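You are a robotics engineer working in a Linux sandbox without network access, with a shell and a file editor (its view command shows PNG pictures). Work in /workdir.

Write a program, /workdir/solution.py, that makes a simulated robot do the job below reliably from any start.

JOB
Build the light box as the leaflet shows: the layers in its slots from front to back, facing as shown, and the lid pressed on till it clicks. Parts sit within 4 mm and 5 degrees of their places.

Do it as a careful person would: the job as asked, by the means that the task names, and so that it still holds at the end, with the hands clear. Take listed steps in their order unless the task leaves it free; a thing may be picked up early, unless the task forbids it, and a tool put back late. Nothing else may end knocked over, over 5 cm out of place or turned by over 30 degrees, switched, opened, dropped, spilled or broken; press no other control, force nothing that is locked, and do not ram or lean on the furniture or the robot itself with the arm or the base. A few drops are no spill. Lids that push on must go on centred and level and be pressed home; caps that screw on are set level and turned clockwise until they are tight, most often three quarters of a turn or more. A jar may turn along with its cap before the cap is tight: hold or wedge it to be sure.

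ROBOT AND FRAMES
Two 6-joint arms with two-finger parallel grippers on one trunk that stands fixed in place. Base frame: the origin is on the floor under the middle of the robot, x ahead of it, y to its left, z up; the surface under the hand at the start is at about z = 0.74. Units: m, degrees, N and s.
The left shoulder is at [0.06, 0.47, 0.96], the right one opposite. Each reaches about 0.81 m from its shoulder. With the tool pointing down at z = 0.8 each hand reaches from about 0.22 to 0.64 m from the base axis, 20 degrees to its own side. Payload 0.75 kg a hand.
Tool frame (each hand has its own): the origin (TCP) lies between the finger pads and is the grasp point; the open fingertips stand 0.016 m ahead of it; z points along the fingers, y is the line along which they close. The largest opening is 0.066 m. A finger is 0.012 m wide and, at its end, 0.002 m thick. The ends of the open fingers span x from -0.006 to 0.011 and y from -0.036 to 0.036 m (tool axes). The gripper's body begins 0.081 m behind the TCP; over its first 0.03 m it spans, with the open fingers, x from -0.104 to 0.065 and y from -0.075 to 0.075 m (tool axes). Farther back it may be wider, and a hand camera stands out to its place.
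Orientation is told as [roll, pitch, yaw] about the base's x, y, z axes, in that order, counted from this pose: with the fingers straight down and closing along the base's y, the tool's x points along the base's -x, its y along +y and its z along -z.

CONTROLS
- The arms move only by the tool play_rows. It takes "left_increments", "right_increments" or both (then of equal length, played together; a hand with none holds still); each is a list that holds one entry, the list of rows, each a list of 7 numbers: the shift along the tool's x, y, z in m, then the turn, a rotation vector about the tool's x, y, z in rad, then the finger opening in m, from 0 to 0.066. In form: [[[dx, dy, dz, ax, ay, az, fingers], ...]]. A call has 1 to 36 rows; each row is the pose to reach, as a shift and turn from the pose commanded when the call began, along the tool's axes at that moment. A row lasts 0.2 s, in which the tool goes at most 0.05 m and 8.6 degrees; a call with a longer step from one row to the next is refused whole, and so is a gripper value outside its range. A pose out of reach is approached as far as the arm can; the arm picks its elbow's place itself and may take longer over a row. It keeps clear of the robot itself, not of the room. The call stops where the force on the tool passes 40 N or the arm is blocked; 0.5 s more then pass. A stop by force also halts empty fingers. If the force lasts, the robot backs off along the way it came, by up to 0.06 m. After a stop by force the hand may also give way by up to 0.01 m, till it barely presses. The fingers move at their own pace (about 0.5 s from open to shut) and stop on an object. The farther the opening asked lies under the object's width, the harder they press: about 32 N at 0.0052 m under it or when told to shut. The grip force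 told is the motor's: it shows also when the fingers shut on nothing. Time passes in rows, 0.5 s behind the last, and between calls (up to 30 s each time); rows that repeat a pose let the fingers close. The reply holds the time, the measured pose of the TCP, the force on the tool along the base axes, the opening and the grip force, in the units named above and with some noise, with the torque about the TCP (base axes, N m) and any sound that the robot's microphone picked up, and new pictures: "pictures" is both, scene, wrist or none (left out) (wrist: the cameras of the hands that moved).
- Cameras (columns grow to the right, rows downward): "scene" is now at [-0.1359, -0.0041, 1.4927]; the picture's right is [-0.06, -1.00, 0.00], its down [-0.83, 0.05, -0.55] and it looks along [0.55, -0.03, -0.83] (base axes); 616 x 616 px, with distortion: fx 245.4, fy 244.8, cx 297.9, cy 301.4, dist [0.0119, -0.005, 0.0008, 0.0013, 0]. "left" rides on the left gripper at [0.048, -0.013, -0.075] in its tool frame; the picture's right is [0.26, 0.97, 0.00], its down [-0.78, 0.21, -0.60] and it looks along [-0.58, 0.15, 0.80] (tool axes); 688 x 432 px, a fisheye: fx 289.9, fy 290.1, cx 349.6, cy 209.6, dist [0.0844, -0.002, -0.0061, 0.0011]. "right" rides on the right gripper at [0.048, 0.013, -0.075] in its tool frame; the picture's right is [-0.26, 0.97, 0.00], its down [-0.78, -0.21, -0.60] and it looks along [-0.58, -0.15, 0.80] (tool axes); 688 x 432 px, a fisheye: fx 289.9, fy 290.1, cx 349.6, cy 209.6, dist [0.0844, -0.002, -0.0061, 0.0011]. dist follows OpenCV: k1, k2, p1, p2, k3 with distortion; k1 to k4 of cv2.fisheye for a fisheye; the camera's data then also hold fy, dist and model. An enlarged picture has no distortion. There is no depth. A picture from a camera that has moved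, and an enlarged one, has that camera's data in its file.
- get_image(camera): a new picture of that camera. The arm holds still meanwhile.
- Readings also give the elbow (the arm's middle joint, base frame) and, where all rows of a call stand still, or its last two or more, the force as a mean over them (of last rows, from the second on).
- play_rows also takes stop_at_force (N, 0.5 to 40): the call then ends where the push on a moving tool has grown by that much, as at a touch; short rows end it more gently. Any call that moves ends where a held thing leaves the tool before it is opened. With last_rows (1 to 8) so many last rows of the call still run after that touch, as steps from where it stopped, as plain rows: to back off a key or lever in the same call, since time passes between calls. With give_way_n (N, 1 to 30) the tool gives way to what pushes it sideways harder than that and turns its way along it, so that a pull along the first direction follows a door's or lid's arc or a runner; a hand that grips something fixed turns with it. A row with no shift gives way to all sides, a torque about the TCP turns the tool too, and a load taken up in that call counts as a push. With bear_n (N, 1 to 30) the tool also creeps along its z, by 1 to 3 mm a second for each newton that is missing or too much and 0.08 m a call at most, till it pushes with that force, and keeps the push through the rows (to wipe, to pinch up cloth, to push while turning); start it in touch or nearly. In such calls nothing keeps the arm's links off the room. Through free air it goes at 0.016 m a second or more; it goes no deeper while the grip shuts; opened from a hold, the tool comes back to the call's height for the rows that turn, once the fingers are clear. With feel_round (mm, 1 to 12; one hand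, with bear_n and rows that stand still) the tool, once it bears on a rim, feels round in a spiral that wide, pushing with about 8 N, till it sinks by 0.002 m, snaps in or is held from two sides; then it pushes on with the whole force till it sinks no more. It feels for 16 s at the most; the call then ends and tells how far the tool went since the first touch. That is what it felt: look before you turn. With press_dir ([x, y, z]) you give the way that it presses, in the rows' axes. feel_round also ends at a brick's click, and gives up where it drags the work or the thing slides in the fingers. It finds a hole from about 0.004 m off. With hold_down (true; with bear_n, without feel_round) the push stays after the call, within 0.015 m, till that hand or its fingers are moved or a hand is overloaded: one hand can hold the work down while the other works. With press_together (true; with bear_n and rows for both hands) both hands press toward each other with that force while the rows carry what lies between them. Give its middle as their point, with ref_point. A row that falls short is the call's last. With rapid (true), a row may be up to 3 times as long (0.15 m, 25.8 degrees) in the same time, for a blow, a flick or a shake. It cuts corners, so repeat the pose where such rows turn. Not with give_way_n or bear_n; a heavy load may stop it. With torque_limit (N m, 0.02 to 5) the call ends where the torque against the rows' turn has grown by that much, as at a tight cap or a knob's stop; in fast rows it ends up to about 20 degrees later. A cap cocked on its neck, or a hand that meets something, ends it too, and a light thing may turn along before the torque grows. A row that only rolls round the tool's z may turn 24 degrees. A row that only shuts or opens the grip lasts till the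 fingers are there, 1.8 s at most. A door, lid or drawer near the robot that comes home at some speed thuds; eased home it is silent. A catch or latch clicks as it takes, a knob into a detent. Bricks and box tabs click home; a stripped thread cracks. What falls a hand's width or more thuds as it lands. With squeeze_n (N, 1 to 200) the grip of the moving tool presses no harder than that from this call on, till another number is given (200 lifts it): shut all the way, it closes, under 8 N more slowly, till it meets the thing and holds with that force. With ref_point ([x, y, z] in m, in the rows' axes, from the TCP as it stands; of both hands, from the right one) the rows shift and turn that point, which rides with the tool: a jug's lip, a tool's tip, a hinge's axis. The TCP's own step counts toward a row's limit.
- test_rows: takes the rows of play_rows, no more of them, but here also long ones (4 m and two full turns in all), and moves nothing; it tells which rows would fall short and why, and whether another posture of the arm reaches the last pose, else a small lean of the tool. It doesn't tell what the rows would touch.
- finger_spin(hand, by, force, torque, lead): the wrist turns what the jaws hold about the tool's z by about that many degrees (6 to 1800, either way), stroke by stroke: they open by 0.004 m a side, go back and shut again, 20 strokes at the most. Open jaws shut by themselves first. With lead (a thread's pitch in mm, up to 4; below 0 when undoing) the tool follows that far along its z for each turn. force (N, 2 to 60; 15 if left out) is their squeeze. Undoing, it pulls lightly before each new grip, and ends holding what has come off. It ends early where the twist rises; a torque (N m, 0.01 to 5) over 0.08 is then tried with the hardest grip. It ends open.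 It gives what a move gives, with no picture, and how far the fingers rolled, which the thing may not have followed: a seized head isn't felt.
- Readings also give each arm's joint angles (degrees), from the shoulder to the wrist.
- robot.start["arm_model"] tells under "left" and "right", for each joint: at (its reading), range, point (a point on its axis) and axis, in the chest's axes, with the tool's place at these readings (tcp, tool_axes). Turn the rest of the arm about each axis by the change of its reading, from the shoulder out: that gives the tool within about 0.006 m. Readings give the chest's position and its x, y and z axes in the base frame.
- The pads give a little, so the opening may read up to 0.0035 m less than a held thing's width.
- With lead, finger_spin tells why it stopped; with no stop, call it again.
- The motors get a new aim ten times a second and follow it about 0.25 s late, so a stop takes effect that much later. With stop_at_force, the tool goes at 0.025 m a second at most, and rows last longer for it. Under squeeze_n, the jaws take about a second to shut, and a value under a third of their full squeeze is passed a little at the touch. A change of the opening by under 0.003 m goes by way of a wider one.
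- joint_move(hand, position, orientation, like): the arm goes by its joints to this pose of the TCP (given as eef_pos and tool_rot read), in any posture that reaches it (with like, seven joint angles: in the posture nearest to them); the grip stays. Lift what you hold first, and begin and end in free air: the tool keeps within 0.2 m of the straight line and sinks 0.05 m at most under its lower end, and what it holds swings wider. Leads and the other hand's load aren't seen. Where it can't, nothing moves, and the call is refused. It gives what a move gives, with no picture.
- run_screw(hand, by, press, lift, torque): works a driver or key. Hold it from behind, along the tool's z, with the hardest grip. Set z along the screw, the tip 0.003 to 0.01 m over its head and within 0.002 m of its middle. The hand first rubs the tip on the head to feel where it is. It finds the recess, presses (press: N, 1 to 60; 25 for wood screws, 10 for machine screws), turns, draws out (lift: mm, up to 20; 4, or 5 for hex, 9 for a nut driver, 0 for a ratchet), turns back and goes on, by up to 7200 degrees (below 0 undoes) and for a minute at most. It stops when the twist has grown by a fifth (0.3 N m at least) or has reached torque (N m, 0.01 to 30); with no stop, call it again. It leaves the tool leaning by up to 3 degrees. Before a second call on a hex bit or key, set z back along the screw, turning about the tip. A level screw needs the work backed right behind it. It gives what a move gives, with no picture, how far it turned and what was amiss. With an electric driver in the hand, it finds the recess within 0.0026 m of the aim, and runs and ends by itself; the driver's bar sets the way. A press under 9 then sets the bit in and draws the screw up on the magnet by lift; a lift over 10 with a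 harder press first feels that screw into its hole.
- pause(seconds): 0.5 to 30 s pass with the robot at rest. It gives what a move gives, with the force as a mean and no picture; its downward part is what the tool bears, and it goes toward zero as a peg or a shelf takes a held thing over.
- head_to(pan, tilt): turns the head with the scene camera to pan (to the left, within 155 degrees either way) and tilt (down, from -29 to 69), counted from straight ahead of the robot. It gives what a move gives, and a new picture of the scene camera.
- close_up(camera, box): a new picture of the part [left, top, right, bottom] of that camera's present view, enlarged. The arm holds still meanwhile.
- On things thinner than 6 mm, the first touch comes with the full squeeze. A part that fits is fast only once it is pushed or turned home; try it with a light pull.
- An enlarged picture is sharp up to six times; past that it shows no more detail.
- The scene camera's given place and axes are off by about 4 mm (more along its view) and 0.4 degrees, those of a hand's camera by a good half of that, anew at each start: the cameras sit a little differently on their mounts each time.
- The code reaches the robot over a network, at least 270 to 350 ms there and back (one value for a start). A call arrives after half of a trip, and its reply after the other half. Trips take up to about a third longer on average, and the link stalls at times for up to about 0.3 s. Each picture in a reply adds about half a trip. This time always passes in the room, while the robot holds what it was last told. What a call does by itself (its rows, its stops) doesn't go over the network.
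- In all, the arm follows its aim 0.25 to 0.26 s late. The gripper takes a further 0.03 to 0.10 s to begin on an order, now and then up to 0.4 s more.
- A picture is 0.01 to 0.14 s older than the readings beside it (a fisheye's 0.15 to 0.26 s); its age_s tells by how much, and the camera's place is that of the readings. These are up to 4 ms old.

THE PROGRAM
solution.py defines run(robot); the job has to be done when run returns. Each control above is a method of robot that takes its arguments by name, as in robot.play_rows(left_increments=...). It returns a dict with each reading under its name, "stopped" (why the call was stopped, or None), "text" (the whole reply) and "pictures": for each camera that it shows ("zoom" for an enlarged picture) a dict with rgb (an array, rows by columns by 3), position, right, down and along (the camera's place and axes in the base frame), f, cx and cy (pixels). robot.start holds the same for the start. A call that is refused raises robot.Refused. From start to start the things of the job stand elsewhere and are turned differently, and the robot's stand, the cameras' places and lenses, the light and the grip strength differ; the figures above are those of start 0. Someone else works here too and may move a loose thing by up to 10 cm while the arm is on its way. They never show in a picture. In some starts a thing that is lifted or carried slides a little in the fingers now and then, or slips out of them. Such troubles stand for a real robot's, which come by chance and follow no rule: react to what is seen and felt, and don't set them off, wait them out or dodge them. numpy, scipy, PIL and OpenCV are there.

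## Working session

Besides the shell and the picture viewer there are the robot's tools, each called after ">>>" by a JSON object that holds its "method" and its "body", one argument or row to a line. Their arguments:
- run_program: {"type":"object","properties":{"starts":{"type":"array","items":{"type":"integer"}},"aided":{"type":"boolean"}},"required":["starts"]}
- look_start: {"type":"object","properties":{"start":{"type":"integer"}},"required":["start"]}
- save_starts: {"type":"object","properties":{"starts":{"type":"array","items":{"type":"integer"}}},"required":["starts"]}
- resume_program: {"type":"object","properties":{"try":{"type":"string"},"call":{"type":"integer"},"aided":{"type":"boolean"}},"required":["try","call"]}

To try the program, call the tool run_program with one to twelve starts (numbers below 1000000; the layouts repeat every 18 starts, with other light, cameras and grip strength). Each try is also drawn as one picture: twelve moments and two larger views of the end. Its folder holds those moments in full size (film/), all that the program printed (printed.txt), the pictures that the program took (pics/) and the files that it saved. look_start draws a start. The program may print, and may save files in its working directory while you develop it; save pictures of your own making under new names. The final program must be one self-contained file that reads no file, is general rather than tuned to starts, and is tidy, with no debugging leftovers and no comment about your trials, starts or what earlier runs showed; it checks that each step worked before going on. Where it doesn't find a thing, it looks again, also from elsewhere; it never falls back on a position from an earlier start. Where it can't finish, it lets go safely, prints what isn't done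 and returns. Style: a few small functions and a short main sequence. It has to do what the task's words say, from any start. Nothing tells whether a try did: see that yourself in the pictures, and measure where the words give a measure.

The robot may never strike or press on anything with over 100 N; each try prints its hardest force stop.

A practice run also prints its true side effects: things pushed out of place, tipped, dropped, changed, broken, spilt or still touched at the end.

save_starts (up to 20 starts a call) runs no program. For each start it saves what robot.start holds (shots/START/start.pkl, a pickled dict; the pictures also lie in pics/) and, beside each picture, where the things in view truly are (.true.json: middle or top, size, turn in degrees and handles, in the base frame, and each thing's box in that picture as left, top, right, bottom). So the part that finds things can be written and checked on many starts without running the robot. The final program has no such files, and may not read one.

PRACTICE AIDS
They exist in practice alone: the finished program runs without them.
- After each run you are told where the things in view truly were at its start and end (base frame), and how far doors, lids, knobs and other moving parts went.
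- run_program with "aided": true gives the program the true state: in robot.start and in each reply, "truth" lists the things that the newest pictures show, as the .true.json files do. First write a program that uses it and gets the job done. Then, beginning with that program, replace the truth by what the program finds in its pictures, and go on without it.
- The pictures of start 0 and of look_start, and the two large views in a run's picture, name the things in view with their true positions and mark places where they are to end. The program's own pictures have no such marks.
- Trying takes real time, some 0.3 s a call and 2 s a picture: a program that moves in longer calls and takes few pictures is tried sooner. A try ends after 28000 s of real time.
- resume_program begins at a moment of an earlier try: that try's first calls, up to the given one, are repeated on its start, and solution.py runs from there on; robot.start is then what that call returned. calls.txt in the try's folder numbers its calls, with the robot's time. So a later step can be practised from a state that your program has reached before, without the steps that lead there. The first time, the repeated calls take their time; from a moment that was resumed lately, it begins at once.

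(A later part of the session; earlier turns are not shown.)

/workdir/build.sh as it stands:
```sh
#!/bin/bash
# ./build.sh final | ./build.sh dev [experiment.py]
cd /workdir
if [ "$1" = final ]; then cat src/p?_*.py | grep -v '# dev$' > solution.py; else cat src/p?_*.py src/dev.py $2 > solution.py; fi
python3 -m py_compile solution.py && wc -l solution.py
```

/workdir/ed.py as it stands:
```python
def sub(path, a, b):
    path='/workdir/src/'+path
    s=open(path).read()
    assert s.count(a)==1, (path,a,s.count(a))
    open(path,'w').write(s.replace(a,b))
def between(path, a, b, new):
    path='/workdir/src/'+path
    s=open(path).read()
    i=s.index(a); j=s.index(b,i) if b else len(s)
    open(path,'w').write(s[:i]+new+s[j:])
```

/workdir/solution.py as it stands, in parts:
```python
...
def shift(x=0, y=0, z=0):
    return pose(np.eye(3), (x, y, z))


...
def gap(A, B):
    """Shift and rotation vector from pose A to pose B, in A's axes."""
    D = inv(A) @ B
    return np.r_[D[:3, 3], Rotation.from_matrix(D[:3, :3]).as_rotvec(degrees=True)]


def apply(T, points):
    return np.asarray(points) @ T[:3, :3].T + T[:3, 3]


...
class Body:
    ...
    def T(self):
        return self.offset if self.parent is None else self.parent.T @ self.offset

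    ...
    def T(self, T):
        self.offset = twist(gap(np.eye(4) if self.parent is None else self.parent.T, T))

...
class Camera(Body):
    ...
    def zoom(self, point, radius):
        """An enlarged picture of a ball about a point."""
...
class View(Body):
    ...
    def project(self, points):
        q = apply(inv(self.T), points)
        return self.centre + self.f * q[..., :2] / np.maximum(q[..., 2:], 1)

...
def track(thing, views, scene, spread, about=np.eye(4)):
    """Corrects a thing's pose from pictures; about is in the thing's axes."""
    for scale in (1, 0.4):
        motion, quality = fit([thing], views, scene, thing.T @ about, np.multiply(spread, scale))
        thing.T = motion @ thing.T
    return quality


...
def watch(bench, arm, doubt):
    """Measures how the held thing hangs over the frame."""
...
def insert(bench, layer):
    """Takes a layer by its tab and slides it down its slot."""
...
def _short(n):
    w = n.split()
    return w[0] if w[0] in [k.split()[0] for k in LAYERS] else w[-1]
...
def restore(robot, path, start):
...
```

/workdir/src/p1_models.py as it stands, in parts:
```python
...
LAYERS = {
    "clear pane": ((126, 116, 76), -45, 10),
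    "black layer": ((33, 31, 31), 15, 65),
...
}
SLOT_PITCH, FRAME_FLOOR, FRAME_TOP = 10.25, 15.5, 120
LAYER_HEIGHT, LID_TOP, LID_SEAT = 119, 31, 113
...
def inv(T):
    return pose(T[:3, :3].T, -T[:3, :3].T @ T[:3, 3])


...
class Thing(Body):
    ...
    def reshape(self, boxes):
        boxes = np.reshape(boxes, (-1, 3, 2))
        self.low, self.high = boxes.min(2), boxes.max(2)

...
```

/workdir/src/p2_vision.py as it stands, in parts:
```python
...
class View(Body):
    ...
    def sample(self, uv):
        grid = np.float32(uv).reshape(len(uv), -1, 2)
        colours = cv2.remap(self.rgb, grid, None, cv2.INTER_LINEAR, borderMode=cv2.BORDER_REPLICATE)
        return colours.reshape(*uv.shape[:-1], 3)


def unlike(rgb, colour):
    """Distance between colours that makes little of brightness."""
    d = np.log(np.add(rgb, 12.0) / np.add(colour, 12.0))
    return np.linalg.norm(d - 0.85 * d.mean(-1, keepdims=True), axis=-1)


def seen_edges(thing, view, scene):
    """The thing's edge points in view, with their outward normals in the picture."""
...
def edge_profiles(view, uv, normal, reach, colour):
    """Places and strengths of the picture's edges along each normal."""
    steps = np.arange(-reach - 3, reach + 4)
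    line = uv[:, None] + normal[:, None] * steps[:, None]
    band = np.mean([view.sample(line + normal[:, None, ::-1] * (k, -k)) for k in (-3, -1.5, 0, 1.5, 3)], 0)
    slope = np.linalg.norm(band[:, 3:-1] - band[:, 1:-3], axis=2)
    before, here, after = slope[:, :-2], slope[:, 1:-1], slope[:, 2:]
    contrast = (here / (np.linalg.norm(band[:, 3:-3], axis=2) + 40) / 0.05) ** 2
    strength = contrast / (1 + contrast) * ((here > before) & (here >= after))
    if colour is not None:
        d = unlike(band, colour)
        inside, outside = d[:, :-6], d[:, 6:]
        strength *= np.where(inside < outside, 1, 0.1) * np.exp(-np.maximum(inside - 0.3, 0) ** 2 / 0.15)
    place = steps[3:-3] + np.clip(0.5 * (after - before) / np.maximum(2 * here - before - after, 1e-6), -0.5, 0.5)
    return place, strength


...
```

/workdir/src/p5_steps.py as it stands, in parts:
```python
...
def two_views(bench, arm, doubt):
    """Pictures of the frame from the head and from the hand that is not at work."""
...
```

View /tmp/m.jpg

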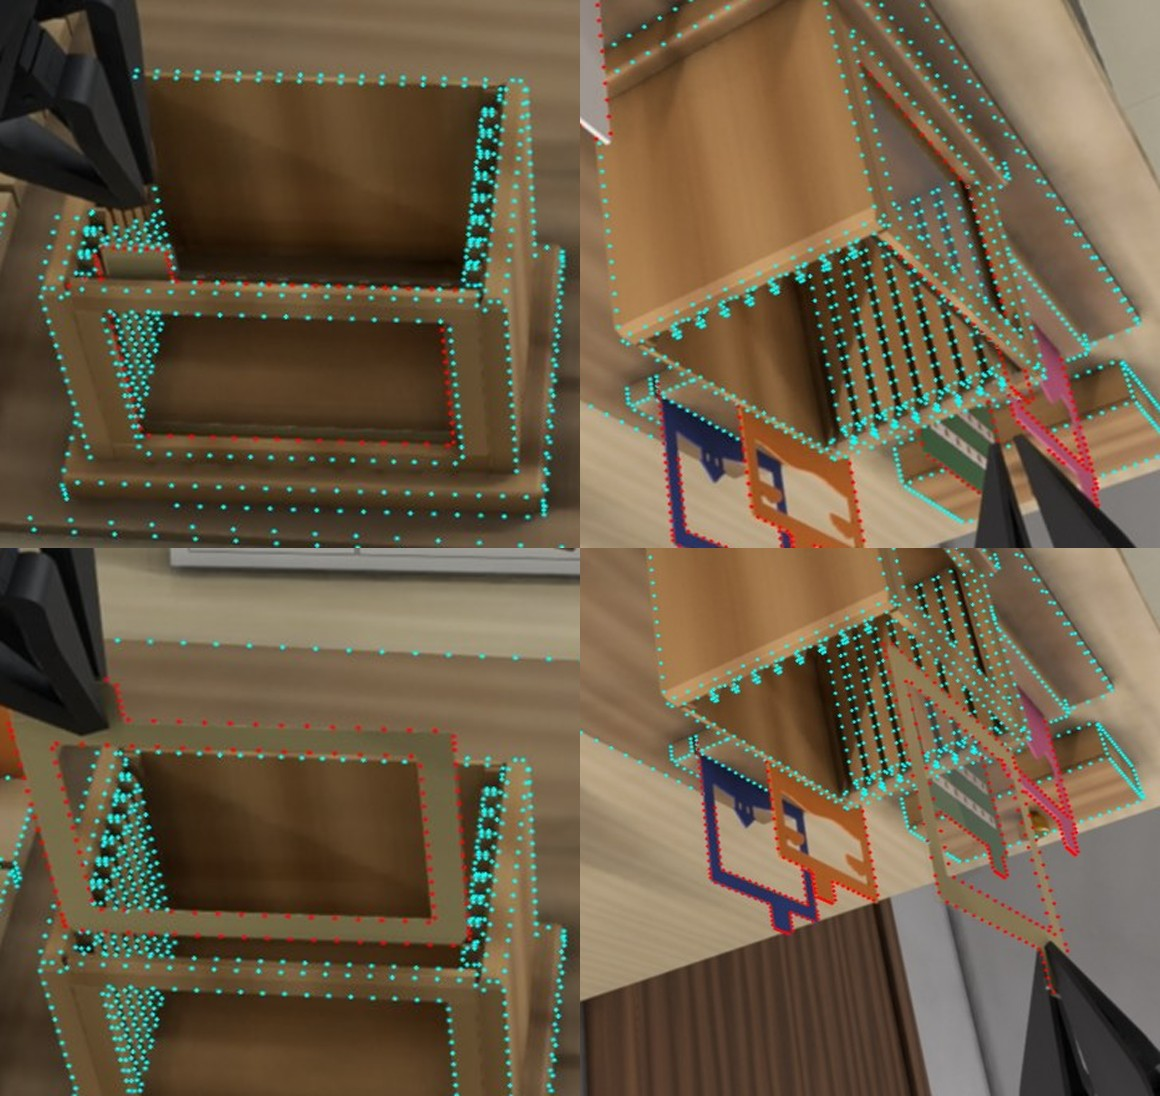

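```bash
cd /workdir && cat > replay.py <<'E'
"""Offline replay of recorded moments."""
import sys, glob, pickle, json, io, contextlib, os
import numpy as np, cv2
import solution as S
class Fake:
    Refused = RuntimeError
    def __init__(s, d):
        s.files = sorted(glob.glob(d + '/pics/*_zoom.png'), key=lambda f: int(os.path.basename(f).split('_')[0])); s.k = 0
    def close_up(s, **k):
        f = s.files[s.k]; s.k += 1
        p = json.load(open(f[:-4] + '.json')); p['rgb'] = cv2.imread(f)[..., ::-1]
        return {'pictures': {'zoom': p}}
def load(d, call):
    r = Fake(d); b = S.restore(r, d + '/snap/%04d.pkl' % call, int(d.split('start')[1])); r.k = b.dev['zooms']; return b
def moments(pattern, tag):
    for d in sorted(glob.glob('runs/%s*' % pattern)):
        truths = pickle.load(open(d + '/dev.pkl', 'rb'))['truths']
        for f in sorted(glob.glob(d + '/snap/*.pkl')):
            n = int(os.path.basename(f)[:4]); b = load(d, n)
            if b.dev['tag'] == tag:
                t = {S._short(x['name']): x for k in sorted(truths) if k <= n + 2 for x in truths[k]}
                yield d, n, b, t
def quiet():
    S.note = lambda *a, **k: None; S.snapshot = lambda *a: None
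def centre(t): return S.apply(t.T, (0, 0, {'frame': 60, 'lid': 25}.get(t.name, 59.5)))
E
cat > /tmp/b1.py <<'E'
import sys; sys.path.insert(0,'/workdir')
from replay import *
quiet()
cell=int(sys.argv[1])
se=S.seen_edges
def se2(t,v,sc):
    p,n=se(t,v,sc)
    if cell and len(p):
        o=np.random.default_rng(0).permutation(len(p)); p,n=p[o],n[o]
        k=np.unique(v.project(p)//cell,axis=0,return_index=True)[1]; return p[k],n[k]
    return p,n
S.seen_edges=se2
rows=[];Q=[]
for d,n,b,t in moments('011','watch'):
    if n%2: continue
    arm=[a for a in b.arms if a.held][0]; k=b.robot.k
    S.watch(b,arm,0.8)
    h=S._short(arm.held.name)
    fe=centre(b.frame)-1000*np.array(t['frame']['centre']); e=centre(arm.held)-1000*np.array(t[h]['centre'])-fe
    rows.append((d,h,e,fe))
    b.robot.k=k; v=b.head.zoom(b.frame.T[:3,3],100); F=b.frame.T; q=[]
    for s in (S.shift(),S.shift(0,15),S.shift(0,-25),S.shift(20,0),S.shift(30,40)):
        b.frame.T=F@s; x=S.track(b.frame,[v],b.scene,S.STANDING); q.append(x if not q or np.linalg.norm(S.gap(F,b.frame.T))>3 else 0)
    Q.append(q)
np.set_printoptions(precision=2)
E=np.array([r[2] for r in rows]); print(cell,len(E),'rel mean',E.mean(0),'sd',E.std(0),'max',abs(E).max(0))
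print(' frame sd',np.mean([np.std([r[3] for r in rows if r[0]==d],0) for d in {r[0] for r in rows}],0))
Q=np.array(Q); print(' right',np.percentile(Q[:,0],[0,10,50,100]),'wrong max',Q[:,1:].max(0),'ratio max',(Q[:,1:]/Q[:,:1]).max(0),'median',np.median(Q[:,1:]/Q[:,:1],0))
E
export OMP_NUM_THREADS=1; (python3 /tmp/b1.py 0 & python3 /tmp/b1.py 9; wait; python3 /tmp/b1.py 14)
```

```text
9 70 rel mean [-0.7   0.09 -0.57] sd [0.66 0.51 0.8 ] max [2.27 1.74 4.05]
 frame sd [0.68 0.24 0.23]
 right [0.48 0.49 0.58 0.65] wrong max [0.58 0.54 0.42 0.41] ratio max [1.01 0.92 0.75 0.71] median [0.   0.68 0.62 0.46]
0 70 rel mean [-0.71 -0.03 -0.44] sd [0.68 0.45 0.65] max [2.51 1.   2.73]
 frame sd [0.56 0.2  0.24]
 right [0.51 0.53 0.59 0.66] wrong max [0.54 0.53 0.44 0.33] ratio max [0.96 0.88 0.7  0.53] median [0.   0.65 0.57 0.37]
14 70 rel mean [-0.68  0.05 -0.95] sd [0.87 0.45 1.55] max [5.   1.09 5.81]
 frame sd [1.11 0.25 0.16]
 right [0.47 0.5  0.57 0.65] wrong max [0.58 0.48 0.45 0.45] ratio max [1.04 0.96 0.8  0.74] median [0.   0.64 0.67 0.5 ]
```

```bash
cd /workdir && sed -i 's/= 10.25, 15.5, 120/= 10.4, 15.5, 120/' src/p1_models.py && ./build.sh dev >/dev/null; cat > /tmp/b2.py <<'E'
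import sys; sys.path.insert(0,'/workdir')
from replay import *
quiet()
ims=[]
for d,n in (('runs/011_start44',None),('runs/011_start49',None)):
    ms=[(n,b) for dd,n,b,t in moments(d[5:],'watch')]
    n,b=ms[0 if '44' in d else -3]
    arm=[a for a in b.arms if a.held][0]
    vs=S.two_views(b,arm,1); S.track(arm.held,vs,b.scene,(5,5,5,2,2,2),S.inv(arm.held.offset))
    for v in vs:
        uv=np.vstack([v.project(S.seen_edges(t,v,b.scene)[0]) for t in (b.frame,b.lid) if t is b.frame or arm.held is t])
        lo=(uv.min(0)-10).astype(int); sz=int((uv.max(0)-lo).max()+10); lo=np.maximum(lo,0); k=760/sz
        raw=cv2.imread(b.robot.files[b.robot.k-2+vs.index(v)])
        im=cv2.warpAffine(raw,np.float32([[k,0,-k*lo[0]],[0,k,-k*lo[1]]]),(760,760),flags=cv2.INTER_CUBIC)
        im=np.uint8(np.clip(im*1.35,0,255))
        for u in (uv-lo)*k: cv2.circle(im,tuple(int(a) for a in u*16),12,(255,255,0),-1,cv2.LINE_AA,4)
        ims.append(im)
cv2.imwrite('/tmp/m.jpg',np.vstack([np.hstack(ims[:2]),np.hstack(ims[2:])]),[1,92])
E
python3 /tmp/b2.py
```

```text
(no output)
```

View /tmp/m.jpg

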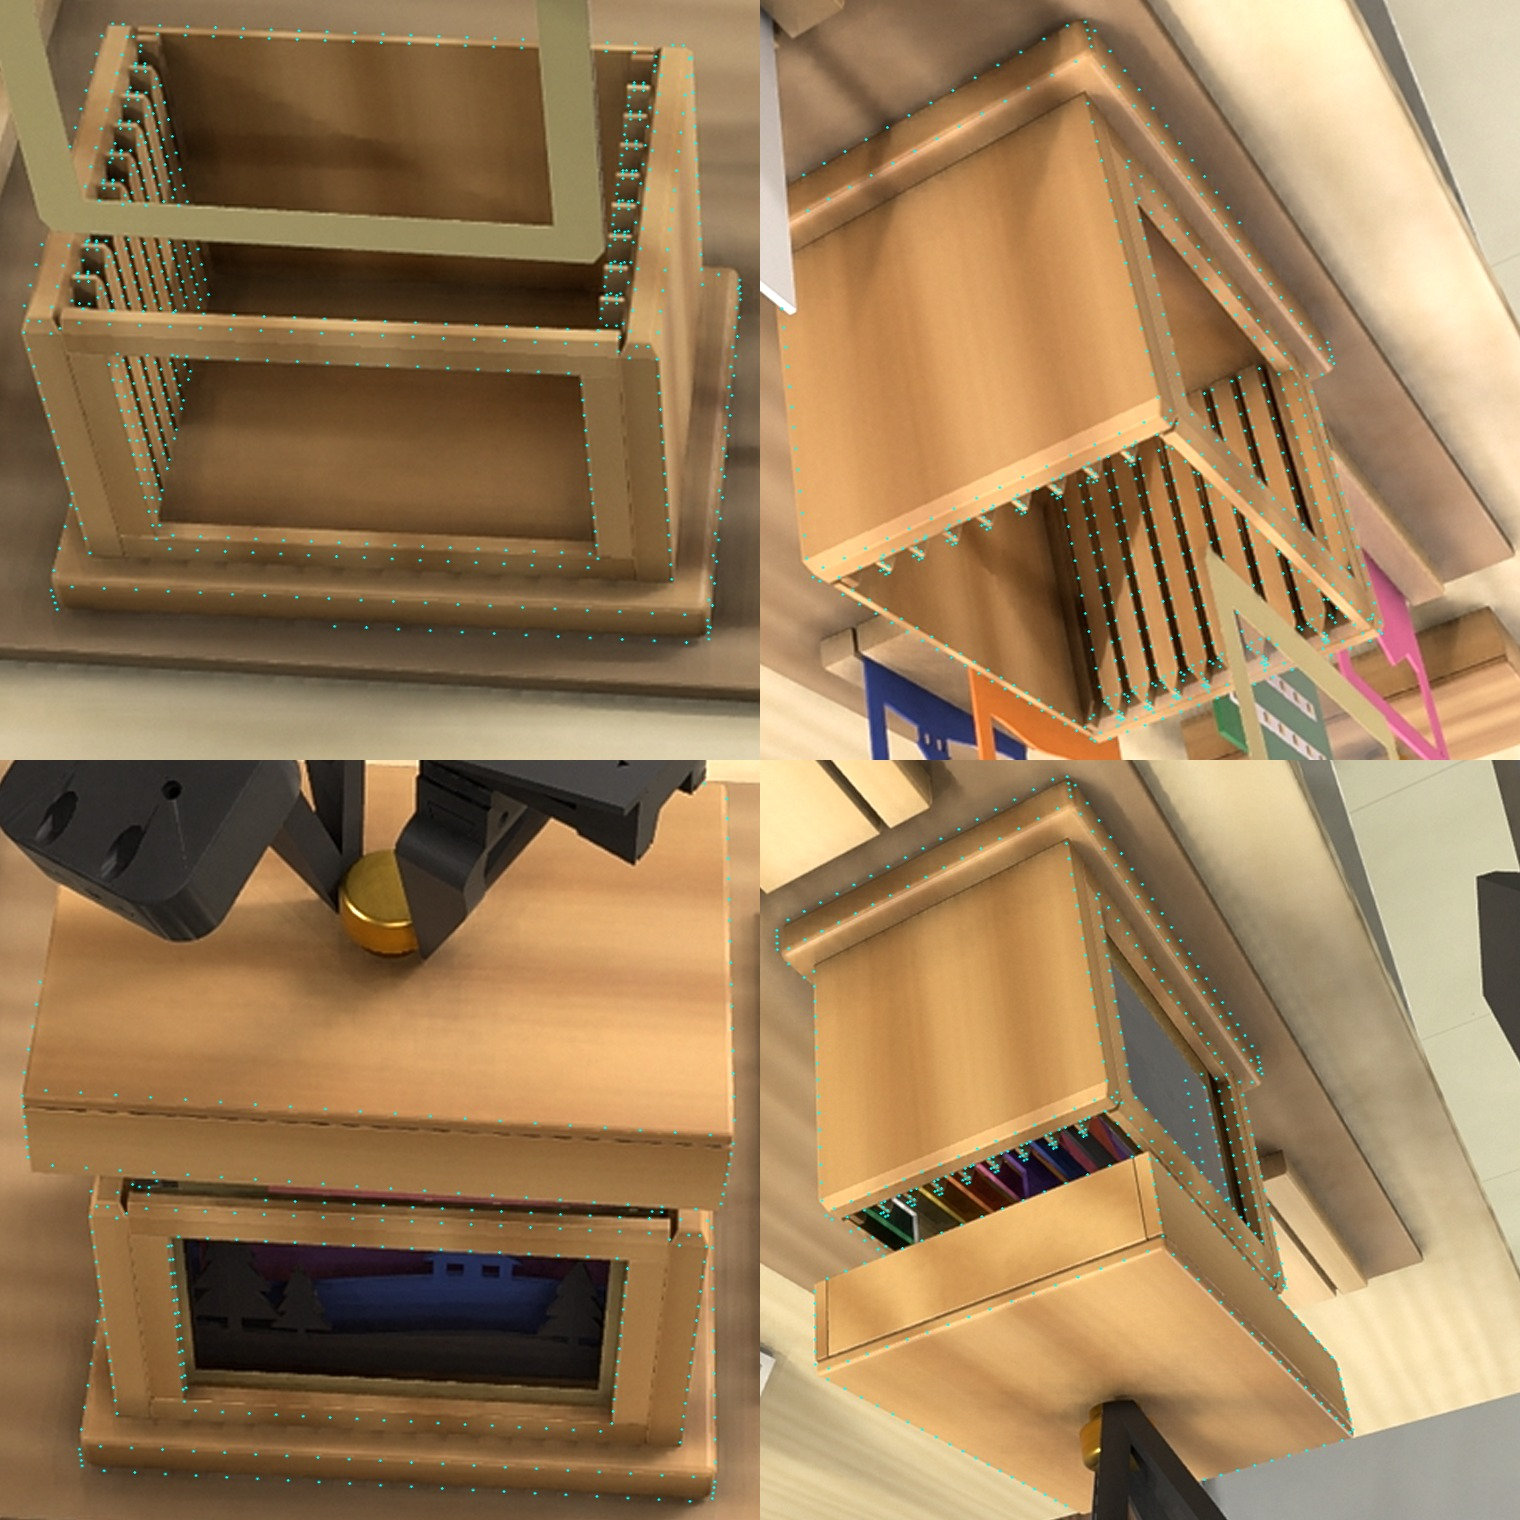

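```bash
cd /workdir && for s in 40 41 44 46 49 50; do grep '] took' runs/011_start$s/printed.txt | sed -E 's/.*took ([a-z]+)[a-z ]* (-?[0-9.]+) .*/\1 \2/' | tr '\n' ' '; echo; done; grep -h '] settle' runs/011*/printed.txt | awk '{print $3}' | sort -n | uniq -c | tr '\n' ' '; echo; grep -h '] slide' runs/011*/printed.txt | sed -E 's/.*\] \[(.*)\]$/\1/' | tr -d , | awk '{for(i=1;i<=3;i++){a=$i<0?-$i:$i; if(a>m[i])m[i]=a}} END{print m[1],m[2],m[3]}'; grep -h -B1 -A0 'heard' runs/011*/printed.txt | grep held | cut -c1-150; cat > /tmp/b3.py <<'E'
import sys; sys.path.insert(0,'/workdir')
from replay import *
quiet()
R={}
for tag in ('insert','close_lid'):
  for d,n,b,t in moments('011',tag):
    done=[l for l in b.layers if l.parent is b.frame]
    if not done: continue
    l=done[-1]; b.robot.k-=2
    for x in done: x.offset=x.seat
    arm=min(b.arms,key=lambda a:np.linalg.norm(S.gap(a.hand.T,b.frame.T)[:3]))
    vs=S.two_views(b,arm,0.3); l.edges=l.edges[l.edges[:,0,2]>101]
    o=[]
    for dz in (0,-5,-12,-30):
        l.offset=l.seat@S.shift(z=dz); q=S.track(l,vs,b.scene,(1,0.5,4,0.1,0.3,0.2)); o+=[q,S.gap(l.seat,l.offset)[2]]
    R.setdefault(l.name[:5],[]).append(o)
np.set_printoptions(precision=2)
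for k,v in R.items(): print(k,np.min(v,0),np.max(v,0))
E
python3 /tmp/b3.py
```

```text
lid 25.0 frame 3.5 
lid 24.8 frame 16.0 clear 0.9 black 0.7 blue 0.7 purple 0.6 pink 0.5 orange 0.7 yellow 0.7 white 0.7 green 1.2 lid 24.6 
lid 24.6 frame 15.9 clear 1.2 black 0.5 blue 0.5 purple 0.7 pink 0.7 orange 0.6 yellow 0.9 white 0.6 green 1.3 lid 25.1 
lid 25.2 frame 15.9 clear 0.8 black 1.0 blue 1.2 purple 1.1 pink 0.9 orange 0.7 yellow 0.8 white 1.0 green 1.2 
lid 24.8 frame 16.0 clear 1.1 black 0.5 blue 0.8 purple 0.9 pink 0.8 orange 0.6 yellow 1.0 white 0.8 green 1.0 lid 24.7 
lid 25.0 frame 15.9 clear 1.1 black 0.9 blue 0.6 purple 1.0 pink 0.8 orange 0.5 yellow 0.7 white 0.9 green 1.4 lid 24.9 
     12 0     115 1      19 2       9 3       4 4       1 5       2 6       1 8 
4.1 4.4 7.4
[381] held lid 0.6 [ 0.1  0.6  0.7  0.2  0.1 -0. ] in frame [  0.2   0.6 114.1  -0.1   0.1   0.1] | est-true [-3.7  0.6 12.7] yaw -89.7 -90.0 tilt 0
[383] held lid 0.68 [-0.5 -0.3  0.2 -0.2  0.1 -0. ] in frame [  0.3   0.2 113.1   0.2  -0.   -0. ] | est-true [-1.2 -0.3  6.7] yaw -88.0 -88.0 tilt 0
[374] held lid 0.75 [-0.3  0.5 -1.2  0.1  0.2 -0. ] in frame [  0.3   0.1 112.9   0.2  -0.2   0.1] | est-true [0.9 4.  7.8] yaw -89.5 -89.0 tilt 0
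[378] held lid 0.54 [-1.  -1.7 -1.4  0.8 -0.1 -0.2] in frame [ -0.6   0.5 112.8   1.2  -0.3   0.5] | est-true [-1.5 -2.5  1.2] yaw -91.8 -92.0 tilt 0
clear [  0.43  -3.01   0.5   -5.29   0.51 -22.78   0.03 -31.92] [  0.59   0.58   0.56  -2.59   0.57 -10.04   0.37 -27.82]
black [  0.67  -2.06   0.65  -2.2    0.64  -2.62   0.   -35.93] [  0.78   0.23   0.78  -0.01   0.74  -0.49   0.   -32.97]
blue  [  0.84   0.33   0.82   0.11   0.74  -2.25   0.   -32.64] [  0.88   1.07   0.88   0.92   0.86   0.56   0.04 -29.23]
purpl [  0.83   0.08   0.82   0.11   0.77  -0.1    0.   -34.04] [  0.92   0.51   0.91   0.45   0.9    0.34   0.34 -26.2 ]
pink  [  0.83   0.14   0.83  -0.11   0.76  -0.5    0.05 -30.69] [  0.88   0.72   0.88   0.65   0.88   0.42   0.15 -20.57]
orang [  0.82   0.37   0.79   0.03   0.78  -0.31   0.   -30.37] [  0.91   0.45   0.9    0.33   0.87   0.05   0.01 -29.75]
yello [  0.84   0.04   0.8   -0.11   0.75  -0.73   0.   -32.02] [  0.94   0.82   0.93   0.84   0.91   0.78   0.15 -30.  ]
white [  0.72   0.04   0.65  -1.52   0.64  -1.79   0.   -32.19] [  0.88   0.92   0.88   0.88   0.86   0.74   0.02 -29.63]
green [  0.8    0.22   0.78  -0.03   0.71  -0.37   0.   -30.17] [  0.88   0.7    0.88   0.68   0.88   0.63   0.08 -28.8 ]
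```

```bash
cd /workdir && python3 - <<'E'
from ed import *
sub('p2_vision.py','np.where(inside < outside, 1, 0.1) *','np.clip(7 * (outside - inside), 0.05, 1) *')
E
./build.sh dev >/dev/null; export OMP_NUM_THREADS=1; (python3 /tmp/b1.py 0 > /tmp/o1 & python3 /tmp/b3.py | head -3; wait; cat /tmp/o1)
```

```text
clear [  0.33  -2.53   0.33  -6.15   0.32 -11.13   0.   -30.51] [  0.44   0.8    0.44   0.27   0.37  -2.76   0.23 -27.97]
black [  0.62   0.05   0.6   -2.2    0.58  -2.56   0.   -35.88] [  0.77   0.58   0.76  -0.02   0.74  -0.31   0.   -33.02]
blue  [  0.83   0.33   0.82   0.09   0.78  -0.29   0.   -32.64] [  0.88   1.03   0.87   0.95   0.84   0.67   0.03 -29.43]
0 70 rel mean [-0.6  -0.02 -0.39] sd [0.68 0.47 0.64] max [2.4  1.04 2.63]
 frame sd [0.5  0.22 0.28]
 right [0.51 0.54 0.59 0.66] wrong max [0.54 0.53 0.43 0.33] ratio max [0.94 0.91 0.71 0.52] median [0.   0.66 0.56 0.37]
```

```bash
cd /workdir && cat > /tmp/b4.py <<'E'
import sys; sys.path.insert(0,'/workdir')
from replay import *
quiet()
np.set_printoptions(precision=2)
seen=set()
for d,n,b,t in moments('011','watch'):
    arm=[a for a in b.arms if a.held][0]; l=arm.held
    if l.name!='clear pane' or d in seen: continue
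    seen.add(d)
    vs=S.two_views(b,arm,1); S.track(l,vs,b.scene,(5,5,5,2,2,2),S.inv(l.offset))
    for v in vs:
        p,nn=S.seen_edges(l,v,b.scene); uv=v.project(p)
        i=v.sample(uv-3*nn); o=v.sample(uv+3*nn); c=np.median(i,0)
        pl,st=S.edge_profiles(v,uv,nn,2,None)
        print(d[-2:],c.round(),'in',np.percentile(S.unlike(i,l.colour),[20,50,80]),'out',np.percentile(S.unlike(o,l.colour),[20,50,80]),'own in',np.percentile(S.unlike(i,c),[50,80]),'out',np.percentile(S.unlike(o,c),[20,50,80]),'str',np.percentile(st.max(1),[20,50,80]))
E
python3 /tmp/b4.py
```

```text
41 [123. 109.  72.] in [0.02 0.03 0.04] out [0.08 0.09 0.3 ] own in [0.02 0.03] out [0.07 0.08 0.28] str [0.08 0.84 0.98]
41 [112. 102.  69.] in [0.03 0.05 0.06] out [0.17 0.29 0.36] own in [0.02 0.03] out [0.16 0.27 0.33] str [0.75 0.94 0.98]
44 [113. 103.  70.] in [0.03 0.04 0.05] out [0.09 0.15 0.34] own in [0.01 0.02] out [0.07 0.13 0.34] str [0.51 0.94 0.98]
44 [150. 132.  95.] in [0.06 0.08 0.11] out [0.15 0.31 0.33] own in [0.03 0.05] out [0.13 0.28 0.29] str [0.69 0.79 0.92]
46 [116. 110.  78.] in [0.06 0.07 0.09] out [0.08 0.12 0.27] own in [0.01 0.05] out [0.06 0.09 0.31] str [0.01 0.69 0.99]
46 [139. 124.  87.] in [0.04 0.06 0.09] out [0.16 0.32 0.33] own in [0.02 0.05] out [0.13 0.29 0.3 ] str [0.64 0.72 0.91]
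49 [132. 111.  72.] in [0.06 0.07 0.08] out [0.1  0.12 0.36] own in [0.01 0.03] out [0.06 0.08 0.3 ] str [0.   0.83 0.99]
49 [140. 126.  85.] in [0.03 0.04 0.05] out [0.16 0.26 0.31] own in [0.02 0.04] out [0.16 0.27 0.31] str [0.7  0.91 0.97]
50 [121. 111.  75.] in [0.02 0.03 0.04] out [0.09 0.12 0.31] own in [0.01 0.02] out [0.07 0.11 0.32] str [0.73 0.94 0.98]
50 [146. 127.  89.] in [0.05 0.06 0.09] out [0.17 0.29 0.31] own in [0.03 0.06] out [0.14 0.27 0.29] str [0.6  0.73 0.89]
```

```bash
cd /workdir && python3 - <<'E'
from ed import *
import cv2,numpy as np,glob
for s in (41,44,46,49,50):
    im=cv2.imread(sorted(glob.glob(f'runs/011_start{s}/ov/*seated0.jpg'))[0])[330:450,230:400,::-1].reshape(-1,3); print(np.percentile(im,[25,50,80],axis=0).tolist())
sub('p2_vision.py','''        inside, outside = d[:, :-6], d[:, 6:]
        strength *= np.clip(7 * (outside - inside), 0.05, 1) *''','''        inside, rival = d[:, :-6], np.minimum(d[:, 6:], unlike(band[:, :-6], OAK))
        strength *= np.where(inside < rival, 1, 0.1) *''')
sub('p1_models.py','''SLOT_PITCH, FRAME_FLOOR,''','''OAK = (118, 84, 46)
SLOT_PITCH, FRAME_FLOOR,''')
E
./build.sh dev >/dev/null; export OMP_NUM_THREADS=1; (python3 /tmp/b1.py 0 > /tmp/o1 & python3 /tmp/b3.py; wait; cat /tmp/o1)
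```

```text
[[56.0, 37.0, 17.0], [71.0, 48.0, 26.0], [97.0, 74.0, 45.0]]
[[52.0, 35.0, 16.0], [68.0, 46.0, 25.0], [88.0, 65.0, 40.0]]
[[51.0, 37.0, 19.0], [69.0, 50.0, 30.0], [90.0, 70.0, 45.0]]
[[58.0, 37.0, 16.0], [77.0, 51.0, 27.0], [106.0, 76.0, 44.0]]
[[55.0, 38.0, 18.0], [74.0, 52.0, 28.5], [96.0, 72.0, 44.0]]
clear [  0.42  -5.33   0.43  -5.7    0.35 -22.67   0.01 -30.05] [  0.57   0.56   0.52   0.33   0.56  -2.82   0.13 -27.94]
black [  0.67  -2.06   0.63  -2.2    0.63  -2.62   0.   -35.94] [  0.78   0.24   0.79  -0.01   0.74  -0.49   0.07 -29.1 ]
blue  [  0.82   0.34   0.83   0.12   0.74  -2.25   0.   -32.64] [  0.88   1.07   0.87   0.93   0.82  -0.08   0.03 -29.26]
purpl [  0.83   0.09   0.82   0.11   0.77  -0.1    0.   -34.05] [  0.91   0.51   0.92   0.45   0.9    0.35   0.34 -26.21]
pink  [  0.84   0.15   0.83  -0.12   0.76  -0.5    0.05 -30.69] [  0.89   0.73   0.88   0.66   0.88   0.43   0.16 -20.56]
orang [  0.58   0.38   0.63   0.03   0.56  -0.34   0.   -30.38] [  0.88   0.47   0.85   0.34   0.82   0.05   0.01 -29.73]
yello [  0.82   0.09   0.8   -0.12   0.75  -0.73   0.   -32.02] [  0.94   0.83   0.93   0.84   0.91   0.78   0.15 -30.  ]
white [  0.72   0.01   0.65  -1.51   0.64  -1.78   0.01 -30.76] [  0.88   0.92   0.88   0.88   0.86   0.74   0.03 -29.61]
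green [  0.8    0.22   0.78  -0.04   0.71  -0.38   0.   -30.18] [  0.87   0.69   0.87   0.66   0.88   0.61   0.08 -28.8 ]
0 70 rel mean [-0.62 -0.04 -0.41] sd [0.71 0.44 0.65] max [2.6  1.01 2.75]
 frame sd [0.5  0.22 0.28]
 right [0.51 0.54 0.59 0.66] wrong max [0.54 0.53 0.43 0.33] ratio max [0.93 0.91 0.71 0.52] median [0.   0.67 0.56 0.37]
```

```bash
cd /workdir && python3 - <<'E'
from ed import *
sub('p2_vision.py','''        inside, rival = d[:, :-6], np.minimum(d[:, 6:], unlike(band[:, :-6], OAK))
        strength *= np.where(inside < rival, 1, 0.1) *''','''        inside, outside = d[:, :-6], d[:, 6:]
        strength *= np.where(inside < outside, 1, 0.1) *''')
sub('p1_models.py','''OAK = (118, 84, 46)
''','')
E
./build.sh dev >/dev/null; sed -i 's/>101\]/>103]/; s/(1,0.5,4,/(1,0.5,3,/' /tmp/b3.py; python3 /tmp/b3.py
```

```text
clear [  0.65  -2.58   0.66  -3.28   0.29 -11.63   0.   -30.  ] [  0.81  -1.81   0.78  -2.2    0.51  -7.72   0.   -30.  ]
black [  0.65  -2.22   0.6   -2.42   0.18 -12.42   0.   -35.01] [  0.86  -0.39   0.83  -0.64   0.3  -11.68   0.01 -31.32]
blue  [  0.79  -1.96   0.67  -2.4    0.23 -11.49   0.   -32.51] [  0.88   0.42   0.84  -1.93   0.29 -10.02   0.07 -29.4 ]
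purpl [  0.85  -0.2    0.71  -2.24   0.26 -12.34   0.   -33.41] [  0.92   0.12   0.92   0.     0.64  -2.72   0.13 -29.04]
pink  [  0.76  -1.99   0.68  -2.92   0.2  -12.15   0.04 -30.53] [  0.88   0.56   0.82   0.08   0.36  -7.66   0.11 -29.13]
orang [  0.78   0.16   0.61  -2.81   0.11 -11.81   0.   -30.24] [  0.85   0.24   0.83   0.02   0.68  -2.69   0.01 -29.84]
yello [  0.75  -0.1    0.6   -2.82   0.14 -12.89   0.   -31.97] [  0.93   0.64   0.93   0.57   0.53  -3.36   0.23 -30.  ]
white [  0.74  -1.49   0.69  -1.84   0.1  -14.42   0.   -31.91] [  0.86   0.69   0.85   0.58   0.51  -3.42   0.02 -29.71]
green [  0.75  -0.23   0.73  -0.62   0.18 -13.65   0.   -30.15] [  0.85   0.07   0.86   0.02   0.29  -7.63   0.08 -30.  ]
```

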